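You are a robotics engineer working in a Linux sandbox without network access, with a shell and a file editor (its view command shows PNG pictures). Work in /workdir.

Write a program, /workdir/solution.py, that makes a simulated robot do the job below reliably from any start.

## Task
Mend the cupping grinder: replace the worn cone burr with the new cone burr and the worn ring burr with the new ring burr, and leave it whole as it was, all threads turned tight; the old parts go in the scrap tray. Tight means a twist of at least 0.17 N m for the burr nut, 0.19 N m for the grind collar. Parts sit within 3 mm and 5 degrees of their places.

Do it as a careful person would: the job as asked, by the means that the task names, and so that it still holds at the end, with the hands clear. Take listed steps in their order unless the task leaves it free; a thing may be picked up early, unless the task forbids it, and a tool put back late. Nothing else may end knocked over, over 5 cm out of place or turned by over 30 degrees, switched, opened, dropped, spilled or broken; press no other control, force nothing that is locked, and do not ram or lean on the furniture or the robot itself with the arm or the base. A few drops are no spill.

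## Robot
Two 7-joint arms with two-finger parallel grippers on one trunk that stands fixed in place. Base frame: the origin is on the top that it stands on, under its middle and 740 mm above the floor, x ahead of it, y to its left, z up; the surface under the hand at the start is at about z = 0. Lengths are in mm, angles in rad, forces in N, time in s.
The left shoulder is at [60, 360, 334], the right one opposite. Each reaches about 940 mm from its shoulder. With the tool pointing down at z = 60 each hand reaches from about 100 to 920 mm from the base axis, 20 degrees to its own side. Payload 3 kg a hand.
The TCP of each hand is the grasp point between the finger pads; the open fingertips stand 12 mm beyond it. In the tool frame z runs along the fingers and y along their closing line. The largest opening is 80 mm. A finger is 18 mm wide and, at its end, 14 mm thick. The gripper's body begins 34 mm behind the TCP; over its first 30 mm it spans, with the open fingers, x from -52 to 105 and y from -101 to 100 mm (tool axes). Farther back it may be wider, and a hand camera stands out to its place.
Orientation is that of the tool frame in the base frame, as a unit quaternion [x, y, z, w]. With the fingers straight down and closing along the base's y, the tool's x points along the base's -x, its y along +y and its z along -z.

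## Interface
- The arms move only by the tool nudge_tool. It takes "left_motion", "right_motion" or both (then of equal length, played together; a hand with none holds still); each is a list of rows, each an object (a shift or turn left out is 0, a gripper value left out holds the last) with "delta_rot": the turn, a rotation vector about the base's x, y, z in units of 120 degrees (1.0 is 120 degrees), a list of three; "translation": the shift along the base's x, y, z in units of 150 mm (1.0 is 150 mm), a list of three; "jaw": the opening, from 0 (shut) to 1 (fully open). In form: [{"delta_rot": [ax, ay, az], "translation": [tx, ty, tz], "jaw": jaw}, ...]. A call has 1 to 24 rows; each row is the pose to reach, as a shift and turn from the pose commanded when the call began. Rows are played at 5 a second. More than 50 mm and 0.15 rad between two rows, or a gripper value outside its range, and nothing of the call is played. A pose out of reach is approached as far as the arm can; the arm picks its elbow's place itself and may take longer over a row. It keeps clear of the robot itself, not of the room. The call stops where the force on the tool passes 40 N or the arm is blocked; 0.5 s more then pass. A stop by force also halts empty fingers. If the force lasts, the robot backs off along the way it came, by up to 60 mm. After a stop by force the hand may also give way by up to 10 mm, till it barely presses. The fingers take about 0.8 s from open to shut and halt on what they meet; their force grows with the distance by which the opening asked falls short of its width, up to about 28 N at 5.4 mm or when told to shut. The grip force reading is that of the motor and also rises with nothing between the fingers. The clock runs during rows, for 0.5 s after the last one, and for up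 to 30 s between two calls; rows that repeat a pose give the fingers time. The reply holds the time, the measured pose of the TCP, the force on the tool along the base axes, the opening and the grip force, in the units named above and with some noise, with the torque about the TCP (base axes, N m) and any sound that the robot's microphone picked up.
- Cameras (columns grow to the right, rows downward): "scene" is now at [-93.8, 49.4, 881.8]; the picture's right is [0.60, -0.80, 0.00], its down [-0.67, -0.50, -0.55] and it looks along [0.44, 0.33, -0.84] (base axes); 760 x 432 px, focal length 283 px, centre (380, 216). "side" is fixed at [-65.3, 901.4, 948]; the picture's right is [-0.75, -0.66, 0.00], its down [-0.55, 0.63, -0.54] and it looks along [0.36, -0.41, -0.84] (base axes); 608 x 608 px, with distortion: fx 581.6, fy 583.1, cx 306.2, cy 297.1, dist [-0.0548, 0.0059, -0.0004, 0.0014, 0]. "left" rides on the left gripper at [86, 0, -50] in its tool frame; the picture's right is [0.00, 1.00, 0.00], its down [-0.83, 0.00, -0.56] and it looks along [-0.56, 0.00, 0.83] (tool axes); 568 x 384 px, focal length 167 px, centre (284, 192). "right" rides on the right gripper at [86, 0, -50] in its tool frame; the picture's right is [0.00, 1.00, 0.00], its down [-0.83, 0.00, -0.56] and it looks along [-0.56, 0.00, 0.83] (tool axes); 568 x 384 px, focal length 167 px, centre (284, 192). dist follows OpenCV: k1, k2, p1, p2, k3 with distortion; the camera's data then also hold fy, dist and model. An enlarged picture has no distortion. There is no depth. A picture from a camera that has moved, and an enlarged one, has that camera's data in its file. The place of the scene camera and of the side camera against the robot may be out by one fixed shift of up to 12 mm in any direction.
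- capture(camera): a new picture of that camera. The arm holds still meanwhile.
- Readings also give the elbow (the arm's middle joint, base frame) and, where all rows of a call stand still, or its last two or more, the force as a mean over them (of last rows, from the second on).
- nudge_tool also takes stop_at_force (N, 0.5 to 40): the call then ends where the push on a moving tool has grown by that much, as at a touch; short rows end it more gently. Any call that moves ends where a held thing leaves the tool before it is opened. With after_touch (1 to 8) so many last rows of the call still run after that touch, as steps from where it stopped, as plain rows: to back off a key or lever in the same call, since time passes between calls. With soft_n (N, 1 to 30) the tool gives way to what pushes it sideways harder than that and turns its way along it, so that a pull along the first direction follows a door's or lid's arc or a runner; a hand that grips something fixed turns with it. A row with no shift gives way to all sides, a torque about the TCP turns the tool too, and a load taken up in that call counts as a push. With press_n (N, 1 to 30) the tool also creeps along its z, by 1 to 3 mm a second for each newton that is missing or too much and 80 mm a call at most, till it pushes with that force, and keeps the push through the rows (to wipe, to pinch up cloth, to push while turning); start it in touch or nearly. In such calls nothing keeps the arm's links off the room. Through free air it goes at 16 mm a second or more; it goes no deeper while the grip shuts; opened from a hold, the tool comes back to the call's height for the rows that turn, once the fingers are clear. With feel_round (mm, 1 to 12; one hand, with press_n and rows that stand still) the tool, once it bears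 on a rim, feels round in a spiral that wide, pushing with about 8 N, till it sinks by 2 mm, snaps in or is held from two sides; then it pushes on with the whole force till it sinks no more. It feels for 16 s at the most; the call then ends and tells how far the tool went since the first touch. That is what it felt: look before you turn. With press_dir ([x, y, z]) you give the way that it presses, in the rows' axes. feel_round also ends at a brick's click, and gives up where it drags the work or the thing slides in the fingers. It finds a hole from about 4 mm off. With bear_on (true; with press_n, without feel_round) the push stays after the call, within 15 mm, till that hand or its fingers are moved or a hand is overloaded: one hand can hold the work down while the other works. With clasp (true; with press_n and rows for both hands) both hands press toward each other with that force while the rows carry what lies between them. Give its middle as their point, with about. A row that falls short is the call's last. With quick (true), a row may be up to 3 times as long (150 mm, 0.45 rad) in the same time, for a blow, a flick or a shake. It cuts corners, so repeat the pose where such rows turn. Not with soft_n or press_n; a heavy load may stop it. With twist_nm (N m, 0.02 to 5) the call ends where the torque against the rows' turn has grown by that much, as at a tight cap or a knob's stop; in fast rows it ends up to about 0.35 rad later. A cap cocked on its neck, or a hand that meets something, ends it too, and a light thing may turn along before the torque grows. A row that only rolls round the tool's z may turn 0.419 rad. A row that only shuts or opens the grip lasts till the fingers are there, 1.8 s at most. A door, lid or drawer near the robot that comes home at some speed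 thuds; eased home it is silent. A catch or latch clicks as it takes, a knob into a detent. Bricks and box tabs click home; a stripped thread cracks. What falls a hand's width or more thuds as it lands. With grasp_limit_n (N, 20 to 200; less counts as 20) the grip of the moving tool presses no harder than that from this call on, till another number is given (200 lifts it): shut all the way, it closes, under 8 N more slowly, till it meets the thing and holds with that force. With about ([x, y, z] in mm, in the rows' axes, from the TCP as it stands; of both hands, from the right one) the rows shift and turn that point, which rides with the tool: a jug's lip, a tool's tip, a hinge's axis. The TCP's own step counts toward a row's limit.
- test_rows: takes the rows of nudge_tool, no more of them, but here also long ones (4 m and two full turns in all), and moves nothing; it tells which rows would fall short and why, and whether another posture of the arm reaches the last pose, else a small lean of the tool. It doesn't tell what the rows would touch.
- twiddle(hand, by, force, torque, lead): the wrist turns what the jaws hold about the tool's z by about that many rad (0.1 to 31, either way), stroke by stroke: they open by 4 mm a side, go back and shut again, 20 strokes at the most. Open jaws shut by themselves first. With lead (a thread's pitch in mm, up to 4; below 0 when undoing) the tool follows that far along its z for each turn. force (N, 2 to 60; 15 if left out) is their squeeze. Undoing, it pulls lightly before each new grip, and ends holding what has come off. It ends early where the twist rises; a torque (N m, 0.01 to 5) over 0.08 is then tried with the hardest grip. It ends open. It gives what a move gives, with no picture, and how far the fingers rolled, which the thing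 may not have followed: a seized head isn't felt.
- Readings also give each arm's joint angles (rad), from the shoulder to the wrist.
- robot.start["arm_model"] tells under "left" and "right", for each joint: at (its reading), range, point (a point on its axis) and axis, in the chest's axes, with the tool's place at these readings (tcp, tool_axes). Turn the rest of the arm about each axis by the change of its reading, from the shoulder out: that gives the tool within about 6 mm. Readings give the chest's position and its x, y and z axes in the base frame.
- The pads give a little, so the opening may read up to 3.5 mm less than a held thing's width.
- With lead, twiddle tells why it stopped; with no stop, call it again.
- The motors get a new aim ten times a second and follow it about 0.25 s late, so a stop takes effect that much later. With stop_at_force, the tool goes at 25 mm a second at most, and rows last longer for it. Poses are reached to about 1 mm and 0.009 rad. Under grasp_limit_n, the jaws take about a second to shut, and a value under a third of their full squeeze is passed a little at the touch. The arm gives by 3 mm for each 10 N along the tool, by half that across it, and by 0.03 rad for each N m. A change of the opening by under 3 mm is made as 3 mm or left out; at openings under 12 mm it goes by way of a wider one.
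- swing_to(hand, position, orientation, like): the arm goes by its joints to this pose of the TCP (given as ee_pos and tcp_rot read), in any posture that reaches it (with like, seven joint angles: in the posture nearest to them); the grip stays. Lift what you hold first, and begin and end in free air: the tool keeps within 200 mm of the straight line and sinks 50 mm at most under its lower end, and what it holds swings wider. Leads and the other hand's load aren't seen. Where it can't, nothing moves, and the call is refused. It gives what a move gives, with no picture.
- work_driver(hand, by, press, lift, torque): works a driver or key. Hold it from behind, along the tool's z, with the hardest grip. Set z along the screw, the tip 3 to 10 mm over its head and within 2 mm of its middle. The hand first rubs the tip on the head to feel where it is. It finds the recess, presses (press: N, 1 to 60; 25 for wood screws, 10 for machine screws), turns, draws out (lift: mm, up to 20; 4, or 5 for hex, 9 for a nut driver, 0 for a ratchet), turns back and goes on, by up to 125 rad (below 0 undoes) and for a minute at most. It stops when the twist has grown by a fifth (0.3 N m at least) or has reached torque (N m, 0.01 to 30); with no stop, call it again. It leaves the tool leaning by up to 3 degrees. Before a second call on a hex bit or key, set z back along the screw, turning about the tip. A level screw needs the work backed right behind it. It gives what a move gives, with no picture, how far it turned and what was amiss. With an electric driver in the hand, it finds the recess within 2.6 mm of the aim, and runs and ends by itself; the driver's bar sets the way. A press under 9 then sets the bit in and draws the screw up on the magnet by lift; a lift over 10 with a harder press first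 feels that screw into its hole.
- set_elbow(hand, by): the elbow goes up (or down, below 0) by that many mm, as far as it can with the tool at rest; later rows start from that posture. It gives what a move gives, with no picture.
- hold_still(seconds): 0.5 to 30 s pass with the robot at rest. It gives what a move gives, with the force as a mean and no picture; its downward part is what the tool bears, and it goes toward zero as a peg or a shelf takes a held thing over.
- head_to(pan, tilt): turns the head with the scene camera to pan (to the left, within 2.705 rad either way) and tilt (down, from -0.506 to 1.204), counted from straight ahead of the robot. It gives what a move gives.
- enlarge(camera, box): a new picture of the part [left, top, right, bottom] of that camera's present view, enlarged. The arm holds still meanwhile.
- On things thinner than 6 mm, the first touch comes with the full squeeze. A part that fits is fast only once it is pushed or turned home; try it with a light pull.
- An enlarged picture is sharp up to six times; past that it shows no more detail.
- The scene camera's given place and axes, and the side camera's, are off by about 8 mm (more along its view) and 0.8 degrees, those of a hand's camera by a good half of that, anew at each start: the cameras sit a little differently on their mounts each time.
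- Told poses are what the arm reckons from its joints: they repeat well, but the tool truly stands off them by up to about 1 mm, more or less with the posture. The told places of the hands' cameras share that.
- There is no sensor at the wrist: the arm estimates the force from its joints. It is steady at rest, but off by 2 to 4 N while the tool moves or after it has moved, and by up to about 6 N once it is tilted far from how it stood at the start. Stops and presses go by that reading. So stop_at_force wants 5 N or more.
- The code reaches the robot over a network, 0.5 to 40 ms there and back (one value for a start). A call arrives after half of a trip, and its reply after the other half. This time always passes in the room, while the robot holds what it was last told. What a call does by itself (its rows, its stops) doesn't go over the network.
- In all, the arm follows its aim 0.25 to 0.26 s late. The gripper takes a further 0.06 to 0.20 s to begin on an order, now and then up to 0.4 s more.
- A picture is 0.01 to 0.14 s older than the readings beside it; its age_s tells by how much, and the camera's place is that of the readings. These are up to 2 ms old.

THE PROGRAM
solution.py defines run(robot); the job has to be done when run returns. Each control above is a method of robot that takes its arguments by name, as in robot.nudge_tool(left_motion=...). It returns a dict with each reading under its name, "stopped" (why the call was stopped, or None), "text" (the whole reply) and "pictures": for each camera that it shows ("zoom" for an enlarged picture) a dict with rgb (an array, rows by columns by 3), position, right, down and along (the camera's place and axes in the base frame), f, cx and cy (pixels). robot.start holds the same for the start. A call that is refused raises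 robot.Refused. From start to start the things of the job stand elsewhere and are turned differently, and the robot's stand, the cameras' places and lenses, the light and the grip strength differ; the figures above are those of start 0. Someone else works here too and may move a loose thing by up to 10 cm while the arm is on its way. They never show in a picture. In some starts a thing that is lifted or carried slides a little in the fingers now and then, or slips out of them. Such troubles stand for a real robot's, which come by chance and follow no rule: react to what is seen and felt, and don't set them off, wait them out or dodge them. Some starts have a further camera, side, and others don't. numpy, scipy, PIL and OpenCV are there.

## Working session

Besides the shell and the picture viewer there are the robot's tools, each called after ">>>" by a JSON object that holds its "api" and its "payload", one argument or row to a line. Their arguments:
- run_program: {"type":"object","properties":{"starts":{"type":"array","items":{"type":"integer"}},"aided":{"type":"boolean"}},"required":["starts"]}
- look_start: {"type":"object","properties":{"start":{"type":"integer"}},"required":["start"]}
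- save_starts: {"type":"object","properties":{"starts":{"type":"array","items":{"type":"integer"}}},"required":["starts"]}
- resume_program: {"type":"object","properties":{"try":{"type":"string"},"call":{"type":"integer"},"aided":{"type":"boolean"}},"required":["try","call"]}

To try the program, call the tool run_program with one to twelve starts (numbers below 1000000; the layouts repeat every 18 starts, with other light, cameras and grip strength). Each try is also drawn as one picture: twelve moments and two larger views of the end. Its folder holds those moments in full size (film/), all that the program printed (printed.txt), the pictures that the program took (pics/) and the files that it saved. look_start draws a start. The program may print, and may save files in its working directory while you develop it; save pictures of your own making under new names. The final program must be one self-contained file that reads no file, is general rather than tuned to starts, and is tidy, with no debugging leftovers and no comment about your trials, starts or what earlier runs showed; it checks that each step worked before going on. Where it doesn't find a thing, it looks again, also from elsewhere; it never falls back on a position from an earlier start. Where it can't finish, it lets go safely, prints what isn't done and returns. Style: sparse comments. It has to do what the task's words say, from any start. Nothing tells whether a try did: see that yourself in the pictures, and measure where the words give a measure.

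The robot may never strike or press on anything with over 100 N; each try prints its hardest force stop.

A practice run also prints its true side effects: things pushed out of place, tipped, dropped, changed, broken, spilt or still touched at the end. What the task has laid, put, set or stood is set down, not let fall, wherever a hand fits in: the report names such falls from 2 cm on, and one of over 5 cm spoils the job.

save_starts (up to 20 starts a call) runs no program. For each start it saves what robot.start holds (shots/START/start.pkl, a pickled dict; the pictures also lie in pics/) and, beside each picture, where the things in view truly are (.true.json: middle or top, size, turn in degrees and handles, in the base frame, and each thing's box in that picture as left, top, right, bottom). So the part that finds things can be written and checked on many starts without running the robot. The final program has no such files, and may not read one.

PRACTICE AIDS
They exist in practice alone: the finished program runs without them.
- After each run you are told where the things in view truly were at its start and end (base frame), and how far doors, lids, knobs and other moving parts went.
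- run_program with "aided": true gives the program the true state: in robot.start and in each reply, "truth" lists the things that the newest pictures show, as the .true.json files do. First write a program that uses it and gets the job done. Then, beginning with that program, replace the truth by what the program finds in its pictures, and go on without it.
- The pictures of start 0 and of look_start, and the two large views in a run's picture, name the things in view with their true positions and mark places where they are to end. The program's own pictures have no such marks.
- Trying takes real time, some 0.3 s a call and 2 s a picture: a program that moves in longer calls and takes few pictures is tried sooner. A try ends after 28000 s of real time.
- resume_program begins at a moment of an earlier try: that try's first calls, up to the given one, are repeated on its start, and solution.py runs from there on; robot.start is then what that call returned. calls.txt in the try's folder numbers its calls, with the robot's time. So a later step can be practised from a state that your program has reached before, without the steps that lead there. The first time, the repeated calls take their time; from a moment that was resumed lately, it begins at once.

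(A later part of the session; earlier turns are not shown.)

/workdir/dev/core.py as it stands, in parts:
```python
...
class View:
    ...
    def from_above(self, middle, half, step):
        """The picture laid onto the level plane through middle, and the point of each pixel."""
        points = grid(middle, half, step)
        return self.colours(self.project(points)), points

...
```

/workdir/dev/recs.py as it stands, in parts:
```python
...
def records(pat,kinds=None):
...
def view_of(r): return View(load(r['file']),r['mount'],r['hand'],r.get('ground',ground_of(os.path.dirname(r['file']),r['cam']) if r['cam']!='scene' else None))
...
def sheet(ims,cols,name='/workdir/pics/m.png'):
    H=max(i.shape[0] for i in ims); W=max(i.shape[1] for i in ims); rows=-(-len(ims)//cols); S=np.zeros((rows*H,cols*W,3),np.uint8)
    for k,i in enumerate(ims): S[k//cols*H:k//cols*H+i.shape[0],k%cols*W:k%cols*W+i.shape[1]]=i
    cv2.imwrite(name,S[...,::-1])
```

```bash
cd /workdir/runs; sed -n '268,286p;318,420p' 028_start82/log.txt | cut -c1-215 | sed 's/F=\[[^]]*\] Tz=[-0-9.]* //'
```

```text
  #231 t=362 l swing e=[0.1 0.3 0.2] dq=0.13 p=[355.6 0.4 203.7] yaw=0.00 tilt=0.00 o=31.1 g=0 m=0.55  
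  V232 worn cone burr n=1 half=18 s=0.75/0.4 got=[355.3 0.2 141.1] tilt=1 truth=[356.0 0.0 140.0] yaw=-90 tilt=0 err=[-0.7 0.2 1.1]
  #233 t=363 l n2 d=[0.0 0.0 0.0] rz=0.00 jaw=32 p=[355.3 0.4 203.6] yaw=-0.00 tilt=0.00 o=31.1 g=0 m=0.54  
  #234 t=364 l n1 d=[-0.4 0.1 -28.0] rz=-0.00 p=[354.8 0.6 175.0] yaw=-0.00 tilt=0.00 o=31.1 g=0 m=0.53  
  #235 t=366 l n6 d=[0.0 0.0 -22.0] rz=0.00 stop_=7 p=[355.3 -0.0 153.2] yaw=-0.00 tilt=0.00 o=31.1 g=0 m=0.52  
  #236 t=367 l n2 d=[0.0 0.0 0.0] rz=0.00 jaw=0 p=[355.3 -0.0 153.1] yaw=-0.00 tilt=0.00 o=17.1 g=29 m=0.52  
  #237 t=368 l n5 d=[0.0 0.0 58.0] rz=0.00 p=[354.7 0.1 211.2] yaw=-0.00 tilt=0.00 o=17.1 g=29 m=0.55  
  V238 held worn cone burr s=0.78 moved=[0.2 0.0 -0.5] tilt=0.3 (was 0.0) err=[1.7 0.1 -0.6] [356.0 0.0 198.0] yaw=-90 tilt=0 lug=-90
  #239 t=373 l swing e=[-0.3 0.3 0.3] dq=0.03 p=[354.8 0.2 261.7] yaw=-0.00 tilt=0.00 o=17.1 g=29 m=0.60  
  #240 t=375 l swing e=[0.1 -0.2 0.3] dq=0.02 p=[318.2 -157.6 77.9] yaw=-1.05 tilt=0.00 o=17.1 g=29 m=0.93  
  V241 held worn cone burr s=0.88 moved=[-1.7 -0.5 0.6] tilt=0.4 (was 0.2) err=[-0.6 -1.0 0.3] [319.0 -158.0 65.0] yaw=-150 tilt=0 lug=-150
  V242 tray None ([330.0, -184.0, 4.0], 113.0)
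search ['', '[329.4 -184.7 0.0]'] #242 real=638 cpu=48
  #243 t=377 l swing e=[0.3 -0.1 0.9] dq=0.05 p=[300.3 -157.7 360.9] yaw=-0.74 tilt=0.00 o=17.1 g=29 m=1.10  
  V244 tray ('[331.9 -185.5 0.0]', 112) ([330.0, -184.0, 4.0], 113.0)
  #245 t=379 l swing e=[0.0 0.0 -0.6] dq=0.01 p=[318.0 -156.1 127.6] yaw=-1.04 tilt=0.00 o=17.1 g=29 m=0.92  
  #246 t=380 l swing e=[0.3 0.0 -0.3] dq=0.01 p=[318.2 -156.1 77.9] yaw=-1.04 tilt=0.00 o=17.1 g=29 m=0.92  
  V247 held worn cone burr s=0.88 moved=[0.2 -0.2 0.2] tilt=0.1 (was 0.1) err=[-0.4 -0.1 0.5] [318.0 -157.0 65.0] yaw=-150 tilt=0 lug=-150
set_down ['left', '[318.1 -157.4 4.0]'] #247 real=650 cpu=49
  V274 burr nut n=34 half=18 s=0.84/0.52 got=[176.1 20.4 6.7] tilt=1 truth=[177.0 21.0 7.0] yaw=-97 tilt=0 err=[-0.9 -0.6 -0.3]
  #275 t=420 l n2 d=[0.0 0.0 0.0] rz=0.00 jaw=36 p=[176.1 20.5 63.6] yaw=-2.62 tilt=0.00 o=36.0 g=0 m=0.25  
  #276 t=421 l n1 d=[0.3 0.2 -28.0] rz=-0.00 p=[176.1 20.9 35.2] yaw=-2.62 tilt=0.00 o=36.0 g=0 m=0.31  
  #277 t=422 l n6 d=[0.0 0.0 -22.0] rz=0.00 stop_=7 p=[176.6 20.6 13.8] yaw=-2.62 tilt=0.00 o=36.0 g=0 m=0.36  
  #278 t=424 l n2 d=[0.0 0.0 0.0] rz=0.00 jaw=0 p=[176.6 20.6 13.8] yaw=-2.62 tilt=0.00 o=22.0 g=29 m=0.36  
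  #279 t=425 l n5 d=[0.0 0.0 50.0] rz=0.00 p=[176.0 20.7 63.1] yaw=-2.62 tilt=0.00 o=22.0 g=29 m=0.25  
  V280 held burr nut s=0.97 moved=[-0.4 -0.3 -0.1] tilt=0.2 (was 0.0) err=[-1.1 -0.1 0.6] [176.0 21.0 57.0] yaw=-97 tilt=0 lug=4
insert ['left', ''] #280 real=719 cpu=53
  #281 t=428 l swing e=[-0.3 -0.4 0.5] dq=0.01 p=[175.9 19.9 184.0] yaw=-2.61 tilt=0.00 o=22.0 g=29 m=0.20  
  #282 t=431 l swing e=[-84.1 -4.3 -2.5] dq=1.15 p=[270.2 -4.2 198.2] yaw=-0.96 tilt=0.01 o=0.0 g=22 m=0.39 STOP stopped (left hand): the held thing left the tool; the commanded pose is now
  TROUBLE something slipped from the left hand
recover ['burr nut'] #282 real=728 cpu=53
  #283 t=432 l n2 d=[0.0 0.0 0.0] rz=0.00 jaw=21 p=[270.1 -4.6 198.1] yaw=-0.97 tilt=0.01 o=21.0 g=0 m=0.39  
  #284 t=434 l n4 d=[0.4 0.6 50.0] rz=0.00 p=[269.9 -4.2 248.3] yaw=-0.97 tilt=0.02 o=21.0 g=0 m=0.44  
search ['', '[270.4 -5.3 184.5]'] #284 real=730 cpu=53
  #285 t=436 l swing e=[0.5 0.0 -0.1] dq=0.00 p=[113.9 25.5 359.9] yaw=-0.19 tilt=0.00 o=21.0 g=0 m=0.40  
  V286 burr nut n=1443 half=18 s=0.00/0.3 got=None truth=[90.0 -5.0 7.0] yaw=169 tilt=180 err=
  V287 burr nut n=279 half=18 s=0.00/0.3 got=None truth=[90.0 -5.0 7.0] yaw=169 tilt=180 err=
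  V288 burr nut n=325 half=18 s=0.00/0.3 got=None truth=[90.0 -5.0 7.0] yaw=169 tilt=180 err=
  V289 burr nut n=14 half=18 s=0.00/0.3 got=None truth=[90.0 -5.0 7.0] yaw=169 tilt=180 err=
  V290 burr nut n=12 half=18 s=0.00/0.3 got=None truth=unlisted err=
  #291 t=444 l swing e=[-0.4 0.1 -0.4] dq=0.02 p=[260.5 -90.9 359.6] yaw=-2.11 tilt=0.00 o=21.0 g=0 m=0.83  
  V293 burr nut n=73 half=18 s=0.00/0.3 got=None truth=[90.0 -5.0 7.0] yaw=169 tilt=180 err=
  V295 burr nut n=3 half=18 s=0.00/0.3 got=None truth=[90.0 -5.0 7.0] yaw=169 tilt=180 err=
  #297 t=450 l swing e=[-0.1 0.6 0.0] dq=0.01 p=[320.4 -69.0 360.0] yaw=-3.08 tilt=0.00 o=21.0 g=0 m=0.86  
  V299 burr nut n=33 half=18 s=0.00/0.3 got=None truth=[90.0 -5.0 7.0] yaw=169 tilt=180 err=
  V301 burr nut n=33 half=18 s=0.00/0.3 got=None truth=[90.0 -5.0 7.0] yaw=169 tilt=180 err=
  #303 t=454 l swing e=[0.2 0.3 -0.6] dq=0.01 p=[105.8 -26.6 359.4] yaw=1.78 tilt=0.00 o=21.0 g=0 m=0.53  
  V304 burr nut n=165 half=18 s=0.00/0.3 got=None truth=[90.0 -5.0 7.0] yaw=169 tilt=180 err=
  V305 burr nut n=33 half=18 s=0.00/0.3 got=None truth=unlisted err=
  #306 t=458 l swing e=[-0.4 0.4 0.1] dq=0.02 p=[470.9 424.9 360.1] yaw=-1.51 tilt=0.01 o=21.0 g=0 m=0.60  
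  #308 REFUSED l [470.9 424.9 360.1]->[171.9 97.5 649.0] q=[-0.04 -0.43 -0.11 2.44 -0.04 1.13 -1.63]->[1.67 -1.06 -0.15 2.23 -0.41 1.47 -3.16] None
  #309 t=464 l swing e=[-0.4 -0.1 -0.0] dq=0.00 p=[374.3 156.3 518.5] yaw=3.13 tilt=0.28 o=21.0 g=0 m=0.71  
  #310 t=466 l swing e=[-0.0 -0.0 0.1] dq=0.42 p=[171.9 97.5 649.1] yaw=1.68 tilt=0.56 o=21.0 g=0 m=0.22  
  #311 t=469 l swing e=[0.2 -0.2 -0.3] dq=0.01 p=[-119.1 170.7 505.6] yaw=0.68 tilt=0.50 o=21.0 g=0 m=0.34  
  #312 t=470 l swing e=[0.2 0.4 -0.4] dq=0.01 p=[-154.8 135.7 359.6] yaw=0.67 tilt=0.00 o=21.0 g=0 m=0.34  
  V313 burr nut n=1 half=18 s=0.00/0.3 got=None truth=unlisted err=
  #313 REFUSED l [-154.8 135.7 359.6]->[17.8 231.9 580.6] q=[2.37 -0.79 -0.03 2.69 -0.02 1.24 -3.26]->[2.19 -1.23 0.01 2.29 -0.19 2.00 -2.89] None
  #314 t=479 l swing e=[0.2 0.2 0.3] dq=0.01 p=[-82.1 156.1 485.2] yaw=0.95 tilt=0.11 o=21.0 g=0 m=0.54  
  #315 t=480 l swing e=[0.9 0.1 -0.2] dq=0.01 p=[18.7 232.0 580.4] yaw=1.29 tilt=0.19 o=21.0 g=0 m=0.50  
  #316 t=486 l swing e=[-0.1 -0.4 -0.4] dq=0.02 p=[203.0 51.1 399.6] yaw=-0.33 tilt=0.01 o=21.0 g=0 m=0.50  
  #317 t=489 l swing e=[0.1 0.2 -0.3] dq=0.01 p=[421.9 2.2 181.3] yaw=-1.05 tilt=0.79 o=21.0 g=0 m=1.15  
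  #318 t=491 l swing e=[-0.2 0.0 0.0] dq=0.02 p=[358.6 -284.0 360.0] yaw=-0.33 tilt=0.00 o=21.0 g=0 m=1.15  
  V319 burr nut n=3 half=18 s=0.00/0.3 got=None truth=unlisted err=
  V320 burr nut n=72 half=18 s=0.00/0.3 got=None truth=unlisted err=
  V323 burr nut n=45 half=18 s=0.00/0.3 got=None truth=unlisted err=
  #325 t=498 l swing e=[0.4 0.3 0.6] dq=0.07 p=[355.4 -147.0 418.2] yaw=0.12 tilt=0.25 o=21.0 g=0 m=1.07  
  #326 t=500 l swing e=[-0.6 0.5 -0.1] dq=0.05 p=[116.2 40.1 359.9] yaw=-0.28 tilt=0.00 o=21.0 g=0 m=0.37  
  V327 burr nut n=889 half=18 s=0.00/0.3 got=None truth=[90.0 -5.0 7.0] yaw=169 tilt=180 err=
  V328 burr nut n=197 half=18 s=0.00/0.3 got=None truth=[90.0 -5.0 7.0] yaw=169 tilt=180 err=
  V329 burr nut n=33 half=18 s=0.00/0.3 got=None truth=unlisted err=
  V330 burr nut n=342 half=18 s=0.00/0.3 got=None truth=[90.0 -5.0 7.0] yaw=169 tilt=180 err=
  #331 t=505 l swing e=[-0.1 -0.5 -0.0] dq=0.01 p=[184.7 -33.2 360.0] yaw=-0.40 tilt=0.00 o=21.0 g=0 m=0.59  
  V332 burr nut n=172 half=18 s=0.00/0.3 got=None truth=[90.0 -5.0 7.0] yaw=169 tilt=180 err=
  #334 t=510 l swing e=[0.0 -0.5 -0.0] dq=0.02 p=[244.0 -134.1 360.0] yaw=-2.57 tilt=0.00 o=21.0 g=0 m=0.95  
  V335 burr nut n=299 half=18 s=0.00/0.3 got=None truth=[90.0 -5.0 7.0] yaw=169 tilt=180 err=
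  #336 t=512 l swing e=[0.3 -0.1 -0.2] dq=0.27 p=[298.3 -123.6 359.8] yaw=-2.74 tilt=0.00 o=21.0 g=0 m=0.99  
  V337 burr nut n=33 half=18 s=0.00/0.3 got=None truth=[90.0 -5.0 7.0] yaw=169 tilt=180 err=
  #338 t=516 l swing e=[-0.1 0.2 0.1] dq=0.02 p=[328.9 -43.3 360.1] yaw=-0.33 tilt=0.00 o=21.0 g=0 m=0.81  
  V339 burr nut n=33 half=18 s=0.00/0.3 got=None truth=unlisted err=
  #341 t=521 l swing e=[0.6 0.1 0.4] dq=0.02 p=[503.5 423.2 360.4] yaw=-1.71 tilt=0.00 o=21.0 g=0 m=0.70  
  #343 t=525 l swing e=[-0.5 0.4 -0.3] dq=0.01 p=[121.5 124.2 359.7] yaw=2.82 tilt=0.00 o=21.0 g=0 m=0.21  
  V344 burr nut n=3 half=18 s=0.00/0.3 got=None truth=unlisted err=
  V346 burr nut n=2682 half=18 s=0.35/0.3 got=[103.8 1.6 12.6] tilt=40 truth=[90.0 -5.0 7.0] yaw=169 tilt=180 err=[13.8 6.6 5.6]
  V347 burr nut n=34 half=18 s=0.92/0.52 got=[91.3 -5.2 7.5] tilt=0 truth=[90.0 -5.0 7.0] yaw=169 tilt=180 err=[1.3 -0.2 0.5]
  V348 burr nut n=502 half=18 s=0.00/0.3 got=None truth=[90.0 -5.0 7.0] yaw=169 tilt=180 err=
  V350 burr nut n=307 half=18 s=0.00/0.3 got=None truth=[90.0 -5.0 7.0] yaw=169 tilt=180 err=
  #351 t=548 l swing e=[-0.2 0.2 -0.2] dq=0.04 p=[114.3 30.9 359.8] yaw=-0.22 tilt=0.00 o=21.0 g=0 m=0.39  
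  V353 burr nut n=500 half=18 s=0.00/0.3 got=None truth=[90.0 -5.0 7.0] yaw=169 tilt=180 err=
  #354 t=557 l swing e=[0.5 0.3 -0.2] dq=0.03 p=[305.8 -151.0 359.8] yaw=-0.38 tilt=0.00 o=21.0 g=0 m=1.09  
  V358 burr nut n=6 half=18 s=0.00/0.3 got=None truth=unlisted err=
  V359 burr nut n=21 half=18 s=0.00/0.3 got=None truth=unlisted err=
  #360 t=570 l swing e=[-0.7 0.5 -0.4] dq=0.02 p=[350.6 120.8 359.6] yaw=-0.90 tilt=0.00 o=21.0 g=0 m=0.50  
  V362 burr nut n=1 half=18 s=0.00/0.3 got=None truth=[90.0 -5.0 7.0] yaw=169 tilt=180 err=
  #364 t=576 l swing e=[-0.0 -0.0 -0.3] dq=0.05 p=[175.0 39.9 399.7] yaw=-2.73 tilt=0.00 o=21.0 g=0 m=0.51  
  #365 t=578 l swing e=[-0.4 -0.5 -0.6] dq=0.07 p=[95.4 -84.3 359.4] yaw=2.66 tilt=0.00 o=21.0 g=0 m=0.64  
  V366 burr nut n=777 half=18 s=0.00/0.3 got=None truth=[90.0 -5.0 7.0] yaw=169 tilt=180 err=
  #367 t=583 l swing e=[0.5 -0.0 -0.3] dq=0.01 p=[323.7 144.7 399.7] yaw=-3.05 tilt=0.00 o=21.0 g=0 m=0.50  
  #368 t=585 l swing e=[-0.2 0.6 -0.1] dq=0.01 p=[475.1 239.5 359.9] yaw=-2.77 tilt=0.00 o=21.0 g=0 m=0.65  
  #370 t=590 l swing e=[-0.7 -0.0 -0.0] dq=0.01 p=[373.6 543.9 360.0] yaw=-1.47 tilt=0.01 o=21.0 g=0 m=0.46  
  V372 burr nut n=2743 half=18 s=0.50/0.3 got=[214.6 649.0 11.0] tilt=90 truth=unlisted err=
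  V373 burr nut n=34 half=18 s=0.38/0.52 got=None truth=unlisted err=
  #375 t=610 l swing e=[-0.3 -0.1 -0.3] dq=0.08 p=[-140.7 797.6 486.0] yaw=1.20 tilt=0.00 o=21.0 g=0 m=0.94  
  #376 t=614 r swing e=[-0.0 0.2 0.1] dq=0.07 p=[205.0 -590.9 360.1] yaw=2.12 tilt=0.00 o=80.1 g=0 m=0.26  
  V378 burr nut n=3411 half=18 s=0.53/0.3 got=[467.7 -585.5 11.0] tilt=91 truth=unlisted err=
  V379 burr nut n=34 half=18 s=0.35/0.52 got=None truth=unlisted err=
  V378 burr nut n=3023 half=18 s=0.45/0.3 got=[429.5 -509.1 10.5] tilt=20 truth=unlisted err=
  V380 burr nut n=34 half=18 s=0.35/0.52 got=None truth=unlisted err=
  V378 burr nut n=2635 half=18 s=0.46/0.3 got=[418.8 -627.7 11.3] tilt=91 truth=unlisted err=
  V381 burr nut n=34 half=18 s=0.56/0.52 got=[409.0 -628.5 11.5] tilt=93 truth=unlisted err=
  #382 t=641 r swing e=[-32.7 1.9 113.1] dq=0.89 p=[376.2 -665.3 190.9] yaw=-0.62 tilt=0.41 o=80.1 g=0 m=0.67 STOP stopped (right hand): the force on the tool passed its limit at 40 N (the 
  TROUBLE the right arm met something
search_grinder ['burr nut', ''] #382 real=1060 cpu=174
  #383 t=643 r swing e=[0.2 0.4 0.2] dq=0.34 p=[511.0 -337.6 205.1] yaw=-0.30 tilt=0.20 o=80.1 g=0 m=0.62  
  #384 t=646 r swing e=[0.1 0.8 0.3] dq=0.06 p=[355.6 0.9 225.8] yaw=-0.00 tilt=0.00 o=80.1 g=0 m=0.56  
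  #386 t=652 r swing e=[0.2 -0.0 -0.3] dq=0.16 p=[355.7 0.1 225.2] yaw=2.10 tilt=0.01 o=80.1 g=0 m=0.57  
  #388 t=657 r swing e=[-0.2 0.1 -0.0] dq=0.03 p=[355.3 0.3 225.5] yaw=-2.10 tilt=0.00 o=80.1 g=0 m=0.38  
TRACE work:1716 > work:1578 > persist:1697 > persist:1572 > recover:1690 > g:1685 > recover:1566 > find_again:1244 > g:1685 > search:1222 > confirm:1189 > travel:884 > follow:874 > swing:852
Stopped because the right arm met something. Not done: g the burr nut, g the new ring burr, g the grind collar, g the bean hopper, g the hopper lid
  #390 t=660 r n2 d=[0.0 0.0 0.0] rz=0.00 jaw=80 p=[355.3 0.4 225.5] yaw=-2.10 tilt=0.00 o=80.1 g=0 m=0.38  
  #391 t=662 r n4 d=[0.0 -0.1 50.0] rz=0.00 p=[355.6 -0.4 275.6] yaw=-2.10 tilt=0.00 o=80.1 g=0 m=0.40  
  #392 t=664 r swing e=[-0.0 -0.8 0.1] dq=0.02 p=[467.7 -392.0 345.6] yaw=2.40 tilt=0.03 o=80.1 g=0 m=0.56  
  #393 t=667 r swing e=[-0.0 0.0 -0.2] dq=0.03 p=[230.4 -654.3 399.8] yaw=0.59 tilt=0.00 o=80.1 g=0 m=0.50  
```

View /workdir/runs/028_start82/film.png

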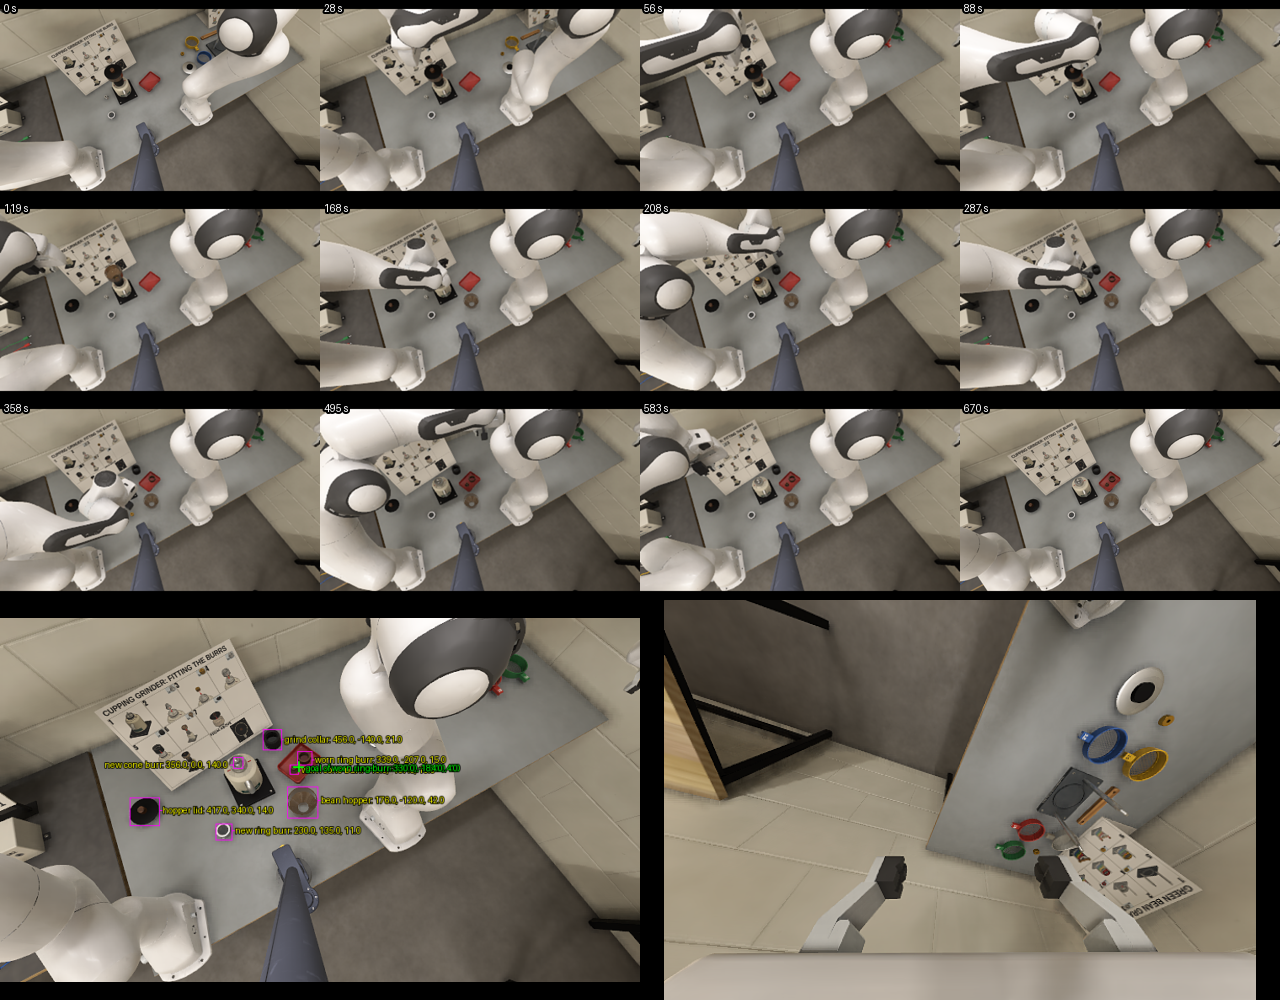

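```bash
cd /workdir/dev; cat > t_mast.py <<'E'
from recs import *
R={r['n']:r for r in records('028_start82',['part'])}
ims=[]
for n in (286,304,327,335,347,366):
    r=R[n]; v=view_of(r); im,pts=v.from_above(np.array([20.,0,0]),130,0.6)
    im=np.uint8(255*(np.nan_to_num(im)/255)**0.6)[::-1,::-1].copy()
    for t in range(-100,151,50):
        k=int((150-t)/0.6); cv2.line(im,(0,k),(15,k),(255,255,0)); cv2.putText(im,str(t),(16,k+4),0,.4,(255,255,0))
    for t in range(-100,101,50):
        k=int((130-t)/0.6); cv2.line(im,(k,0),(k,15),(255,255,0)); cv2.putText(im,str(t),(k,26),0,.4,(255,255,0))
    cv2.putText(im,f'{n} eye {v.eye.round()}',(60,420),0,.45,(255,255,255)); ims.append(im)
sheet(ims,3)
E
python3 t_mast.py
```

```text
(no output)
```

View /workdir/pics/m.png

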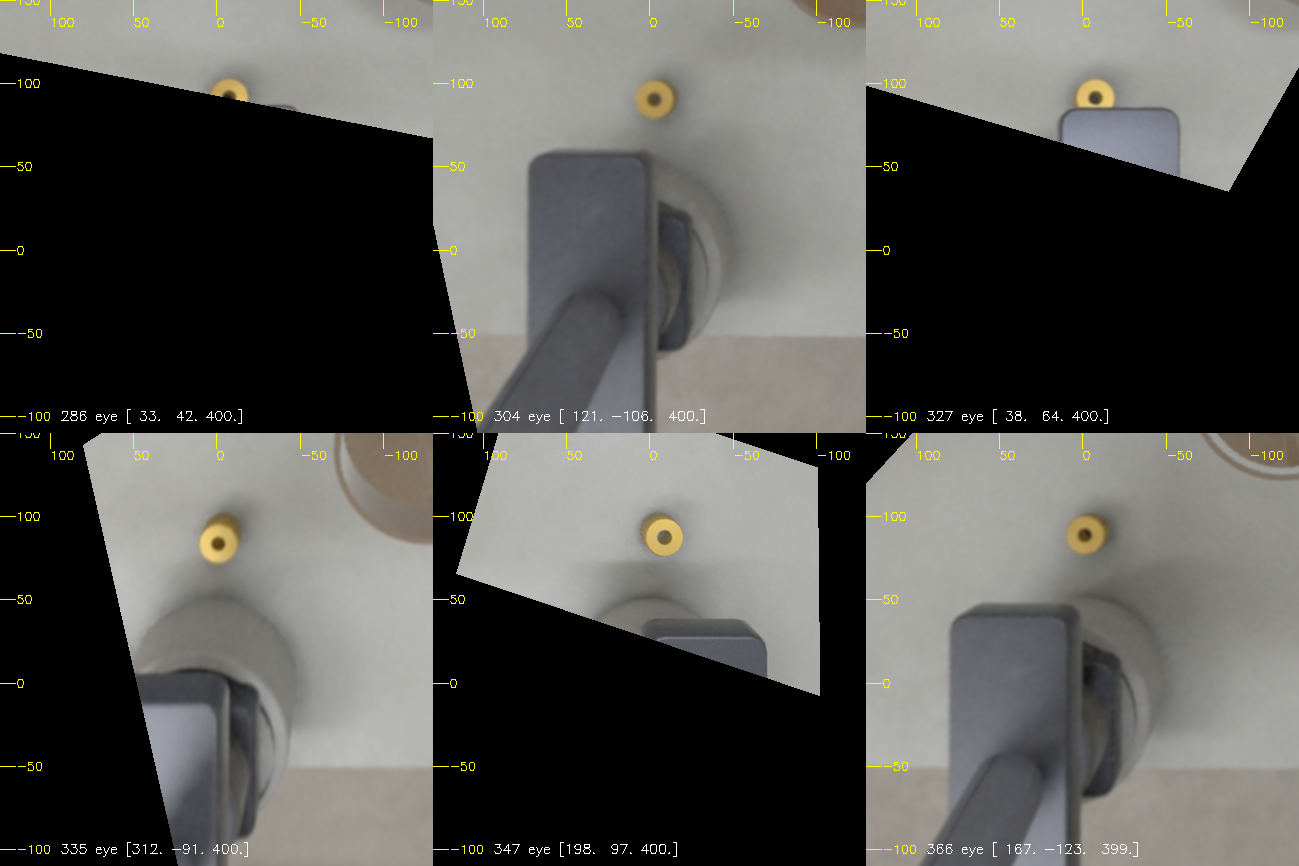

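```bash
cd /workdir/runs; n=$(grep -n "^scrap \['worn cone" 028_start85/log.txt | head -1 | cut -d: -f1); sed -n "$n,$((n+100))p" 028_start85/log.txt | cut -c1-250 | sed 's/F=\[[^]]*\] Tz=[-0-9.]* //'; grep -c REFUSED 028*/log.txt
```

```text
scrap ['worn cone burr'] #247 real=643 cpu=47
take ['worn cone burr', ''] #247 real=648 cpu=52
  #248 t=424 r swing e=[0.2 0.4 0.0] dq=0.02 p=[276.7 -89.3 183.6] yaw=2.36 tilt=0.00 o=31.3 g=0 m=0.17  
  #249 t=426 r swing e=[-0.5 0.2 -0.0] dq=0.00 p=[396.9 -318.0 400.0] yaw=1.25 tilt=0.00 o=31.3 g=0 m=0.50  
  #250 t=429 r swing e=[-0.6 0.1 0.2] dq=0.03 p=[272.7 -653.4 437.7] yaw=0.02 tilt=0.00 o=31.3 g=0 m=0.65  
  #251 t=432 r swing e=[-0.6 0.2 0.5] dq=0.07 p=[-100.7 -710.0 472.8] yaw=-1.20 tilt=0.00 o=31.3 g=0 m=0.79  
  #252 t=434 l swing e=[0.1 -0.5 -0.3] dq=0.02 p=[247.4 643.0 399.7] yaw=0.18 tilt=0.00 o=52.7 g=0 m=0.50  
  #253 t=436 l swing e=[0.1 -0.2 -0.3] dq=0.01 p=[430.1 355.8 299.9] yaw=-0.83 tilt=0.00 o=52.7 g=0 m=0.37  
  #254 t=438 l swing e=[0.3 -0.1 -0.1] dq=0.01 p=[257.0 50.1 203.4] yaw=-1.83 tilt=0.00 o=52.7 g=0 m=0.24  
  V255 worn cone burr n=1 half=18 s=0.77/0.4 got=[256.7 51.4 140.6] tilt=1 truth=[256.0 50.0 140.0] yaw=-90 tilt=0 err=[0.7 1.4 0.6]
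  #256 t=440 l n2 d=[0.0 0.0 0.0] rz=0.00 jaw=32 p=[257.1 50.1 203.4] yaw=-1.83 tilt=0.00 o=31.5 g=0 m=0.24  
  #257 t=440 l n1 d=[-0.0 1.4 -28.0] rz=-0.00 p=[257.0 51.4 175.6] yaw=-1.83 tilt=0.00 o=31.5 g=0 m=0.21  
  #258 t=442 l n6 d=[0.0 0.0 -22.0] rz=0.00 stop_=7 p=[256.8 50.8 153.4] yaw=-1.83 tilt=0.00 o=31.5 g=0 m=0.21  
  #259 t=443 l n2 d=[0.0 0.0 0.0] rz=0.00 jaw=0 p=[256.8 50.8 153.5] yaw=-1.83 tilt=0.00 o=17.5 g=22 m=0.21  
  #260 t=445 l n5 d=[0.0 0.0 58.0] rz=0.00 p=[256.6 51.9 211.8] yaw=-1.83 tilt=0.00 o=17.5 g=23 m=0.24  
  V261 held worn cone burr s=0.80 moved=[-0.3 0.1 -0.0] tilt=0.1 (was 0.0) err=[1.4 0.5 -0.3] [256.0 51.0 198.0] yaw=-90 tilt=0 lug=90
  #261 REFUSED l [256.6 51.9 211.8]->[150.0 -246.7 78.5] q=[0.90 -0.36 0.12 2.80 0.06 0.70 -0.88]->[1.43 0.57 -0.01 1.97 0.01 0.60 -0.41] worn cone burr
  #262 t=450 l swing e=[0.1 -0.1 0.5] dq=0.09 p=[231.1 -112.3 178.3] yaw=-1.84 tilt=0.03 o=17.5 g=23 m=0.65  
  #262 REFUSED l [231.1 -112.3 178.3]->[150.0 -246.7 78.5] q=[1.07 0.10 0.14 2.38 0.02 0.65 -0.64]->[1.43 0.57 -0.01 1.97 0.01 0.60 -0.41] worn cone burr
  #263 t=451 l swing e=[-0.2 -0.3 0.1] dq=0.04 p=[196.7 -186.2 135.9] yaw=-1.84 tilt=0.03 o=17.5 g=22 m=0.86  
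  #263 REFUSED l [196.7 -186.2 135.9]->[150.0 -246.7 78.5] q=[1.29 0.34 0.03 2.18 0.03 0.62 -0.54]->[1.43 0.57 -0.01 1.97 0.01 0.60 -0.41] worn cone burr
  #264 t=452 l n3 d=[-46.8 -59.6 -58.0] rz=0.00 p=[159.9 -235.7 88.8] yaw=-1.82 tilt=0.01 o=17.5 g=24 m=1.02  left hand out of reach, approached as far as the arm can: row 3 (row 3: the arm would meet the robot's body; shor
  #264 REFUSED l [159.9 -235.7 88.8]->[149.9 -246.8 78.5] q=[1.36 0.53 0.04 2.01 -0.02 0.60 -0.41]->[1.43 0.57 -0.01 1.97 0.01 0.60 -0.41] worn cone burr
  #264 REFUSED l [159.9 -235.7 88.8]->[155.1 -241.4 84.0] q=[1.36 0.53 0.04 2.01 -0.02 0.60 -0.41]->[1.40 0.55 0.01 1.99 -0.00 0.60 -0.41] worn cone burr
  #264 REFUSED l [159.9 -235.7 88.8]->[157.6 -238.7 86.7] q=[1.36 0.53 0.04 2.01 -0.02 0.60 -0.41]->[1.38 0.54 0.03 2.00 -0.01 0.60 -0.41] worn cone burr
  #265 t=453 l n2 d=[-2.5 -2.7 -2.8] rz=-0.00 p=[159.9 -235.6 88.7] yaw=-1.82 tilt=0.01 o=17.5 g=23 m=1.02  left hand out of reach, approached as far as the arm can: row 2 (row 2: the arm would meet the robot's body; short by
  #265 REFUSED l [159.9 -235.6 88.7]->[155.1 -241.4 84.0] q=[1.36 0.53 0.04 2.01 -0.02 0.60 -0.41]->[1.40 0.55 0.01 1.99 -0.00 0.60 -0.41] worn cone burr
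  #266 t=454 l n2 d=[-5.0 -5.5 -5.5] rz=-0.00 p=[159.9 -235.6 88.8] yaw=-1.82 tilt=0.01 o=17.5 g=23 m=1.02  left hand out of reach, approached as far as the arm can: row 1 (row 1: the arm would meet the robot's body; short by
  #266 REFUSED l [159.9 -235.6 88.8]->[149.9 -246.8 78.5] q=[1.36 0.53 0.04 2.01 -0.02 0.60 -0.41]->[1.43 0.57 -0.01 1.97 0.01 0.60 -0.41] worn cone burr
  #266 REFUSED l [159.9 -235.6 88.8]->[155.1 -241.4 84.0] q=[1.36 0.53 0.04 2.01 -0.02 0.60 -0.41]->[1.40 0.55 0.01 1.99 -0.00 0.60 -0.41] worn cone burr
  #267 t=455 l n2 d=[-5.0 -5.5 -5.5] rz=-0.00 p=[159.9 -235.6 88.7] yaw=-1.82 tilt=0.01 o=17.5 g=23 m=1.02  left hand out of reach, approached as far as the arm can: row 1 (row 1: the arm would meet the robot's body; short by
  #267 REFUSED l [159.9 -235.6 88.7]->[149.9 -246.8 78.5] q=[1.36 0.53 0.04 2.01 -0.02 0.60 -0.41]->[1.43 0.57 -0.01 1.97 0.01 0.60 -0.41] worn cone burr
  #268 t=455 l n2 d=[-10.1 -10.8 -11.0] rz=-0.01 p=[159.9 -235.6 88.8] yaw=-1.82 tilt=0.01 o=17.5 g=23 m=1.02  left hand out of reach, approached as far as the arm can: row 1 (row 1: the arm would meet the robot's body; short
  #268 REFUSED l [159.9 -235.6 88.8]->[150.0 -246.7 78.5] q=[1.36 0.53 0.04 2.01 -0.02 0.60 -0.41]->[1.39 0.57 0.03 1.97 -0.03 0.60 -0.13] worn cone burr
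  #268 REFUSED l [159.9 -235.6 88.8]->[155.1 -241.4 84.0] q=[1.36 0.53 0.04 2.01 -0.02 0.60 -0.41]->[1.38 0.55 0.04 1.99 -0.02 0.60 -0.27] worn cone burr
  #268 REFUSED l [159.9 -235.6 88.8]->[157.6 -238.7 86.8] q=[1.36 0.53 0.04 2.01 -0.02 0.60 -0.41]->[1.37 0.54 0.04 2.00 -0.02 0.60 -0.34] worn cone burr
  #269 t=456 l n2 d=[-2.5 -2.8 -2.7] rz=0.06 p=[159.9 -235.6 88.8] yaw=-1.82 tilt=0.01 o=17.5 g=22 m=1.02  left hand out of reach, approached as far as the arm can: row 2 (row 2: the arm would meet the robot's body; short by
  #269 REFUSED l [159.9 -235.6 88.8]->[155.1 -241.4 84.0] q=[1.36 0.53 0.04 2.01 -0.02 0.60 -0.41]->[1.38 0.55 0.04 1.99 -0.02 0.60 -0.27] worn cone burr
  #270 t=457 l n2 d=[-5.0 -5.5 -5.4] rz=0.13 p=[159.9 -235.6 88.8] yaw=-1.82 tilt=0.01 o=17.5 g=23 m=1.02  left hand out of reach, approached as far as the arm can: row 1 (row 1: the arm would meet the robot's body; short by 
  #270 REFUSED l [159.9 -235.6 88.8]->[150.0 -246.7 78.5] q=[1.36 0.53 0.04 2.01 -0.02 0.60 -0.41]->[1.39 0.57 0.03 1.97 -0.03 0.60 -0.13] worn cone burr
  #270 REFUSED l [159.9 -235.6 88.8]->[155.1 -241.4 84.0] q=[1.36 0.53 0.04 2.01 -0.02 0.60 -0.41]->[1.38 0.55 0.04 1.99 -0.02 0.60 -0.27] worn cone burr
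  #271 t=458 l n2 d=[-5.0 -5.5 -5.4] rz=0.13 p=[159.9 -235.6 88.8] yaw=-1.82 tilt=0.01 o=17.5 g=24 m=1.02  left hand out of reach, approached as far as the arm can: row 1 (row 1: the arm would meet the robot's body; short by 
  #271 REFUSED l [159.9 -235.6 88.8]->[150.0 -246.7 78.5] q=[1.36 0.53 0.04 2.01 -0.02 0.60 -0.41]->[1.39 0.57 0.03 1.97 -0.03 0.60 -0.13] worn cone burr
  #272 t=459 l n3 d=[-10.0 -10.8 -11.0] rz=0.26 p=[159.9 -235.6 88.8] yaw=-1.82 tilt=0.01 o=17.5 g=23 m=1.02  left hand out of reach, approached as far as the arm can: row 2 (row 2: the arm would meet the robot's body; short 
  #272 REFUSED l [159.9 -235.6 88.8]->[150.0 -246.8 78.5] q=[1.36 0.53 0.04 2.01 -0.02 0.60 -0.41]->[1.39 0.57 0.03 1.97 -0.03 0.60 -0.13] worn cone burr
  #272 REFUSED l [159.9 -235.6 88.8]->[155.1 -241.4 84.0] q=[1.36 0.53 0.04 2.01 -0.02 0.60 -0.41]->[1.38 0.55 0.04 1.99 -0.02 0.60 -0.27] worn cone burr
  #272 REFUSED l [159.9 -235.6 88.8]->[157.6 -238.7 86.8] q=[1.36 0.53 0.04 2.01 -0.02 0.60 -0.41]->[1.37 0.54 0.04 2.00 -0.02 0.60 -0.34] worn cone burr
  #273 t=460 l n2 d=[-2.5 -2.8 -2.7] rz=0.06 p=[159.9 -235.6 88.7] yaw=-1.82 tilt=0.01 o=17.5 g=23 m=1.02  left hand out of reach, approached as far as the arm can: row 2 (row 2: the arm would meet the robot's body; short by 
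  #273 REFUSED l [159.9 -235.6 88.7]->[155.1 -241.4 84.0] q=[1.36 0.53 0.04 2.01 -0.02 0.60 -0.41]->[1.38 0.55 0.04 1.99 -0.02 0.60 -0.27] worn cone burr
  #274 t=460 l n2 d=[-5.0 -5.5 -5.4] rz=0.13 p=[159.9 -235.6 88.8] yaw=-1.82 tilt=0.01 o=17.5 g=23 m=1.02  left hand out of reach, approached as far as the arm can: row 1 (row 1: the arm would meet the robot's body; short by 
  #274 REFUSED l [159.9 -235.6 88.8]->[150.0 -246.8 78.5] q=[1.36 0.53 0.04 2.01 -0.02 0.60 -0.41]->[1.39 0.57 0.03 1.97 -0.03 0.60 -0.13] worn cone burr
  #274 REFUSED l [159.9 -235.6 88.8]->[155.1 -241.4 84.0] q=[1.36 0.53 0.04 2.01 -0.02 0.60 -0.41]->[1.38 0.55 0.04 1.99 -0.02 0.60 -0.27] worn cone burr
  #275 t=461 l n2 d=[-5.0 -5.5 -5.4] rz=0.13 p=[159.9 -235.6 88.8] yaw=-1.82 tilt=0.01 o=17.5 g=23 m=1.02  left hand out of reach, approached as far as the arm can: row 1 (row 1: the arm would meet the robot's body; short by 
  #275 REFUSED l [159.9 -235.6 88.8]->[150.0 -246.8 78.5] q=[1.36 0.53 0.04 2.01 -0.02 0.60 -0.41]->[1.39 0.57 0.03 1.97 -0.03 0.60 -0.13] worn cone burr
  #276 t=462 l n3 d=[-10.0 -10.9 -11.0] rz=0.26 p=[159.9 -235.6 88.8] yaw=-1.82 tilt=0.01 o=17.5 g=23 m=1.02  left hand out of reach, approached as far as the arm can: row 2 (row 2: the arm would meet the robot's body; short 
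  OUT scrap the left arm cannot get there
recover ['worn cone burr'] #276 real=715 cpu=58
  #277 t=464 l n5 d=[0.0 0.0 50.0] rz=0.00 p=[159.5 -235.4 126.2] yaw=-1.82 tilt=0.01 o=17.5 g=23 m=1.02  left hand out of reach, approached as far as the arm can: row 5 (row 5: the arm would meet the other arm; short by 13
lay_aside ['left', ''] #277 real=717 cpu=58
  #278 t=466 l swing e=[0.1 -0.5 -0.1] dq=0.01 p=[277.1 -190.4 74.4] yaw=-0.01 tilt=0.00 o=17.5 g=23 m=0.96  
  V279 held worn cone burr s=0.86 moved=[-0.7 0.8 -0.4] tilt=0.2 (was 0.1) err=[-0.4 1.5 -0.4] [277.0 -191.0 61.0] yaw=15 tilt=0 lug=-165
set_down ['left', '[276.7 -189.8 0.0]'] #279 real=723 cpu=58
  #280 t=468 l n1 d=[-0.6 -0.8 -25.4] rz=0.00 p=[276.6 -191.1 48.8] yaw=0.00 tilt=0.00 o=17.5 g=23 m=0.96  
  #281 t=469 l n6 d=[0.0 0.0 -21.0] rz=0.00 stop_=7 p=[276.7 -191.3 28.1] yaw=0.00 tilt=0.00 o=17.5 g=24 m=0.96  
  #282 t=471 l n6 d=[0.0 0.0 -12.0] rz=0.00 stop_=7 p=[276.7 -191.5 24.3] yaw=0.00 tilt=0.00 o=17.5 g=23 m=0.96 TOUCH 
  #283 t=472 l n2 d=[0.0 0.0 0.0] rz=0.00 jaw=26 p=[276.6 -191.2 24.5] yaw=0.00 tilt=0.00 o=26.5 g=0 m=0.96  
  #284 t=473 l n4 d=[-0.0 0.1 50.0] rz=0.00 p=[276.8 -190.5 74.1] yaw=0.00 tilt=0.00 o=26.5 g=0 m=0.95  
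  V285 worn cone burr n=35 half=18 s=0.91/0.52 got=[277.2 -190.5 11.5] tilt=0 truth=[277.0 -191.0 11.0] yaw=15 tilt=0 err=[0.2 0.5 0.5]
scrap ['worn cone burr'] #285 real=733 cpu=59
take ['worn cone burr', ''] #285 real=739 cpu=64
  #286 t=481 l swing e=[-0.2 -0.5 -0.2] dq=0.01 p=[276.9 -191.0 74.3] yaw=0.00 tilt=0.00 o=26.5 g=0 m=0.91  
  V287 worn cone burr n=35 half=18 s=0.89/0.52 got=[277.1 -190.3 11.5] tilt=0 truth=[277.0 -191.0 11.0] yaw=15 tilt=0 err=[0.1 0.7 0.5]
  #288 t=482 l n2 d=[0.0 0.0 0.0] rz=0.00 jaw=32 p=[277.0 -190.9 74.3] yaw=0.00 tilt=0.00 o=32.4 g=0 m=0.91  
  #289 t=483 l n1 d=[-0.1 0.2 -28.0] rz=-0.00 p=[277.3 -190.8 46.8] yaw=0.00 tilt=0.00 o=32.4 g=0 m=0.92  
  #290 t=485 l n6 d=[0.0 0.0 -22.0] rz=0.00 stop_=7 p=[277.1 -190.6 25.3] yaw=0.00 tilt=0.00 o=32.4 g=0 m=0.92  
  #291 t=486 l n2 d=[0.0 0.0 0.0] rz=0.00 jaw=0 p=[276.9 -190.7 24.0] yaw=0.00 tilt=0.00 o=17.5 g=23 m=0.92  
  #292 t=488 l n5 d=[0.0 0.0 50.0] rz=0.00 p=[277.2 -190.2 74.3] yaw=0.00 tilt=0.00 o=17.5 g=23 m=0.91  
  V293 held worn cone burr s=0.84 moved=[0.1 0.7 -0.4] tilt=0.1 (was 0.1) err=[-0.2 0.6 -0.7] [277.0 -190.0 61.0] yaw=15 tilt=0 lug=-165
  #294 t=496 l swing e=[0.1 -0.0 -0.5] dq=0.05 p=[163.0 -238.9 77.2] yaw=-2.88 tilt=0.00 o=17.5 g=23 m=1.05  
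  V295 held worn cone burr s=0.80 moved=[0.8 -1.1 -0.2] tilt=0.1 (was 0.0) err=[1.8 -0.2 -0.8] [162.0 -239.0 64.0] yaw=-150 tilt=0 lug=30
  V296 tray ('[137.3 -219.5 0.0]', 118) ([137.0, -220.0, 4.0], 117.0)
set_down ['left', '[163.1 -239.6 4.0]'] #296 real=769 cpu=70
  #297 t=497 l n1 d=[-0.5 -1.3 -25.2] rz=0.00 p=[162.1 -240.1 59.9] yaw=-2.88 tilt=0.00 o=17.5 g=22 m=1.06  left hand out of reach, approached as far as the arm can: row 1 (row 1: the arm would meet the robot's body; short by 
  #298 t=498 l n1 d=[0.3 -0.1 -7.5] rz=-0.00 p=[162.2 -239.9 58.3] yaw=-2.88 tilt=0.00 o=17.5 g=23 m=1.06  left hand out of reach, approached as far as the arm can: row 1 (row 1: the arm would meet the robot's body; short by 
  OUT set_down the left hand fell short
  OUT scrap the left hand fell short
recover ['worn cone burr'] #298 real=771 cpu=70
  #299 t=499 l n5 d=[0.0 0.0 50.0] rz=0.00 p=[162.4 -239.3 108.9] yaw=-2.88 tilt=0.00 o=17.5 g=23 m=1.04  
lay_aside ['left', ''] #299 real=773 cpu=70
  #300 t=502 l swing e=[0.1 0.1 -0.5] dq=0.06 p=[276.3 -189.0 72.9] yaw=1.84 tilt=0.00 o=17.5 g=23 m=0.48  
  V301 held worn cone burr s=0.84 moved=[-1.3 -0.1 0.2] tilt=0.1 (was 0.0) err=[-0.4 -0.8 -0.3] [276.0 -189.0 60.0] yaw=120 tilt=0 lug=-60
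set_down ['left', '[276.7 -189.8 0.0]'] #301 real=778 cpu=70
  #302 t=504 l n1 d=[0.2 -1.3 -24.8] rz=0.00 p=[276.8 -190.5 48.6] yaw=1.83 tilt=0.00 o=17.5 g=22 m=0.48  
  #303 t=505 l n6 d=[0.0 0.0 -21.0] rz=0.00 stop_=7 p=[277.1 -190.6 27.6] yaw=1.83 tilt=0.00 o=17.5 g=23 m=0.49  
  #304 t=507 l n6 d=[0.0 0.0 -12.0] rz=0.00 stop_=7 p=[276.8 -190.9 24.0] yaw=1.83 tilt=0.00 o=17.5 g=23 m=0.49 TOUCH 
  #305 t=508 l n2 d=[0.0 0.0 0.0] rz=0.00 jaw=26 p=[276.8 -190.9 23.9] yaw=1.83 tilt=0.00 o=26.5 g=0 m=0.49  
  #306 t=509 l n4 d=[-0.0 0.0 50.0] rz=0.00 p=[276.8 -191.3 73.8] yaw=1.83 tilt=0.00 o=26.5 g=0 m=0.49  
  V307 worn cone burr n=35 half=18 s=0.92/0.52 got=[277.1 -190.1 11.5] tilt=1 truth=[276.0 -191.0 11.0] yaw=120 tilt=0 err=[1.1 0.9 0.5]
scrap ['worn cone burr'] #307 real=787 cpu=71
take ['worn cone burr', ''] #307 real=793 cpu=76
  #308 t=517 l swing e=[0.4 0.1 -0.0] dq=0.04 p=[277.5 -190.1 74.5] yaw=2.10 tilt=0.01 o=26.5 g=0 m=0.64  
028_start72/log.txt:5
028_start73/log.txt:5
028_start74/log.txt:11
028_start75/log.txt:5
028_start77/log.txt:1
028_start79/log.txt:1
028_start82/log.txt:2
028_start83/log.txt:2
028_start84/log.txt:0
028_start85/log.txt:48
028_start88/log.txt:3
028_start89/log.txt:2
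```

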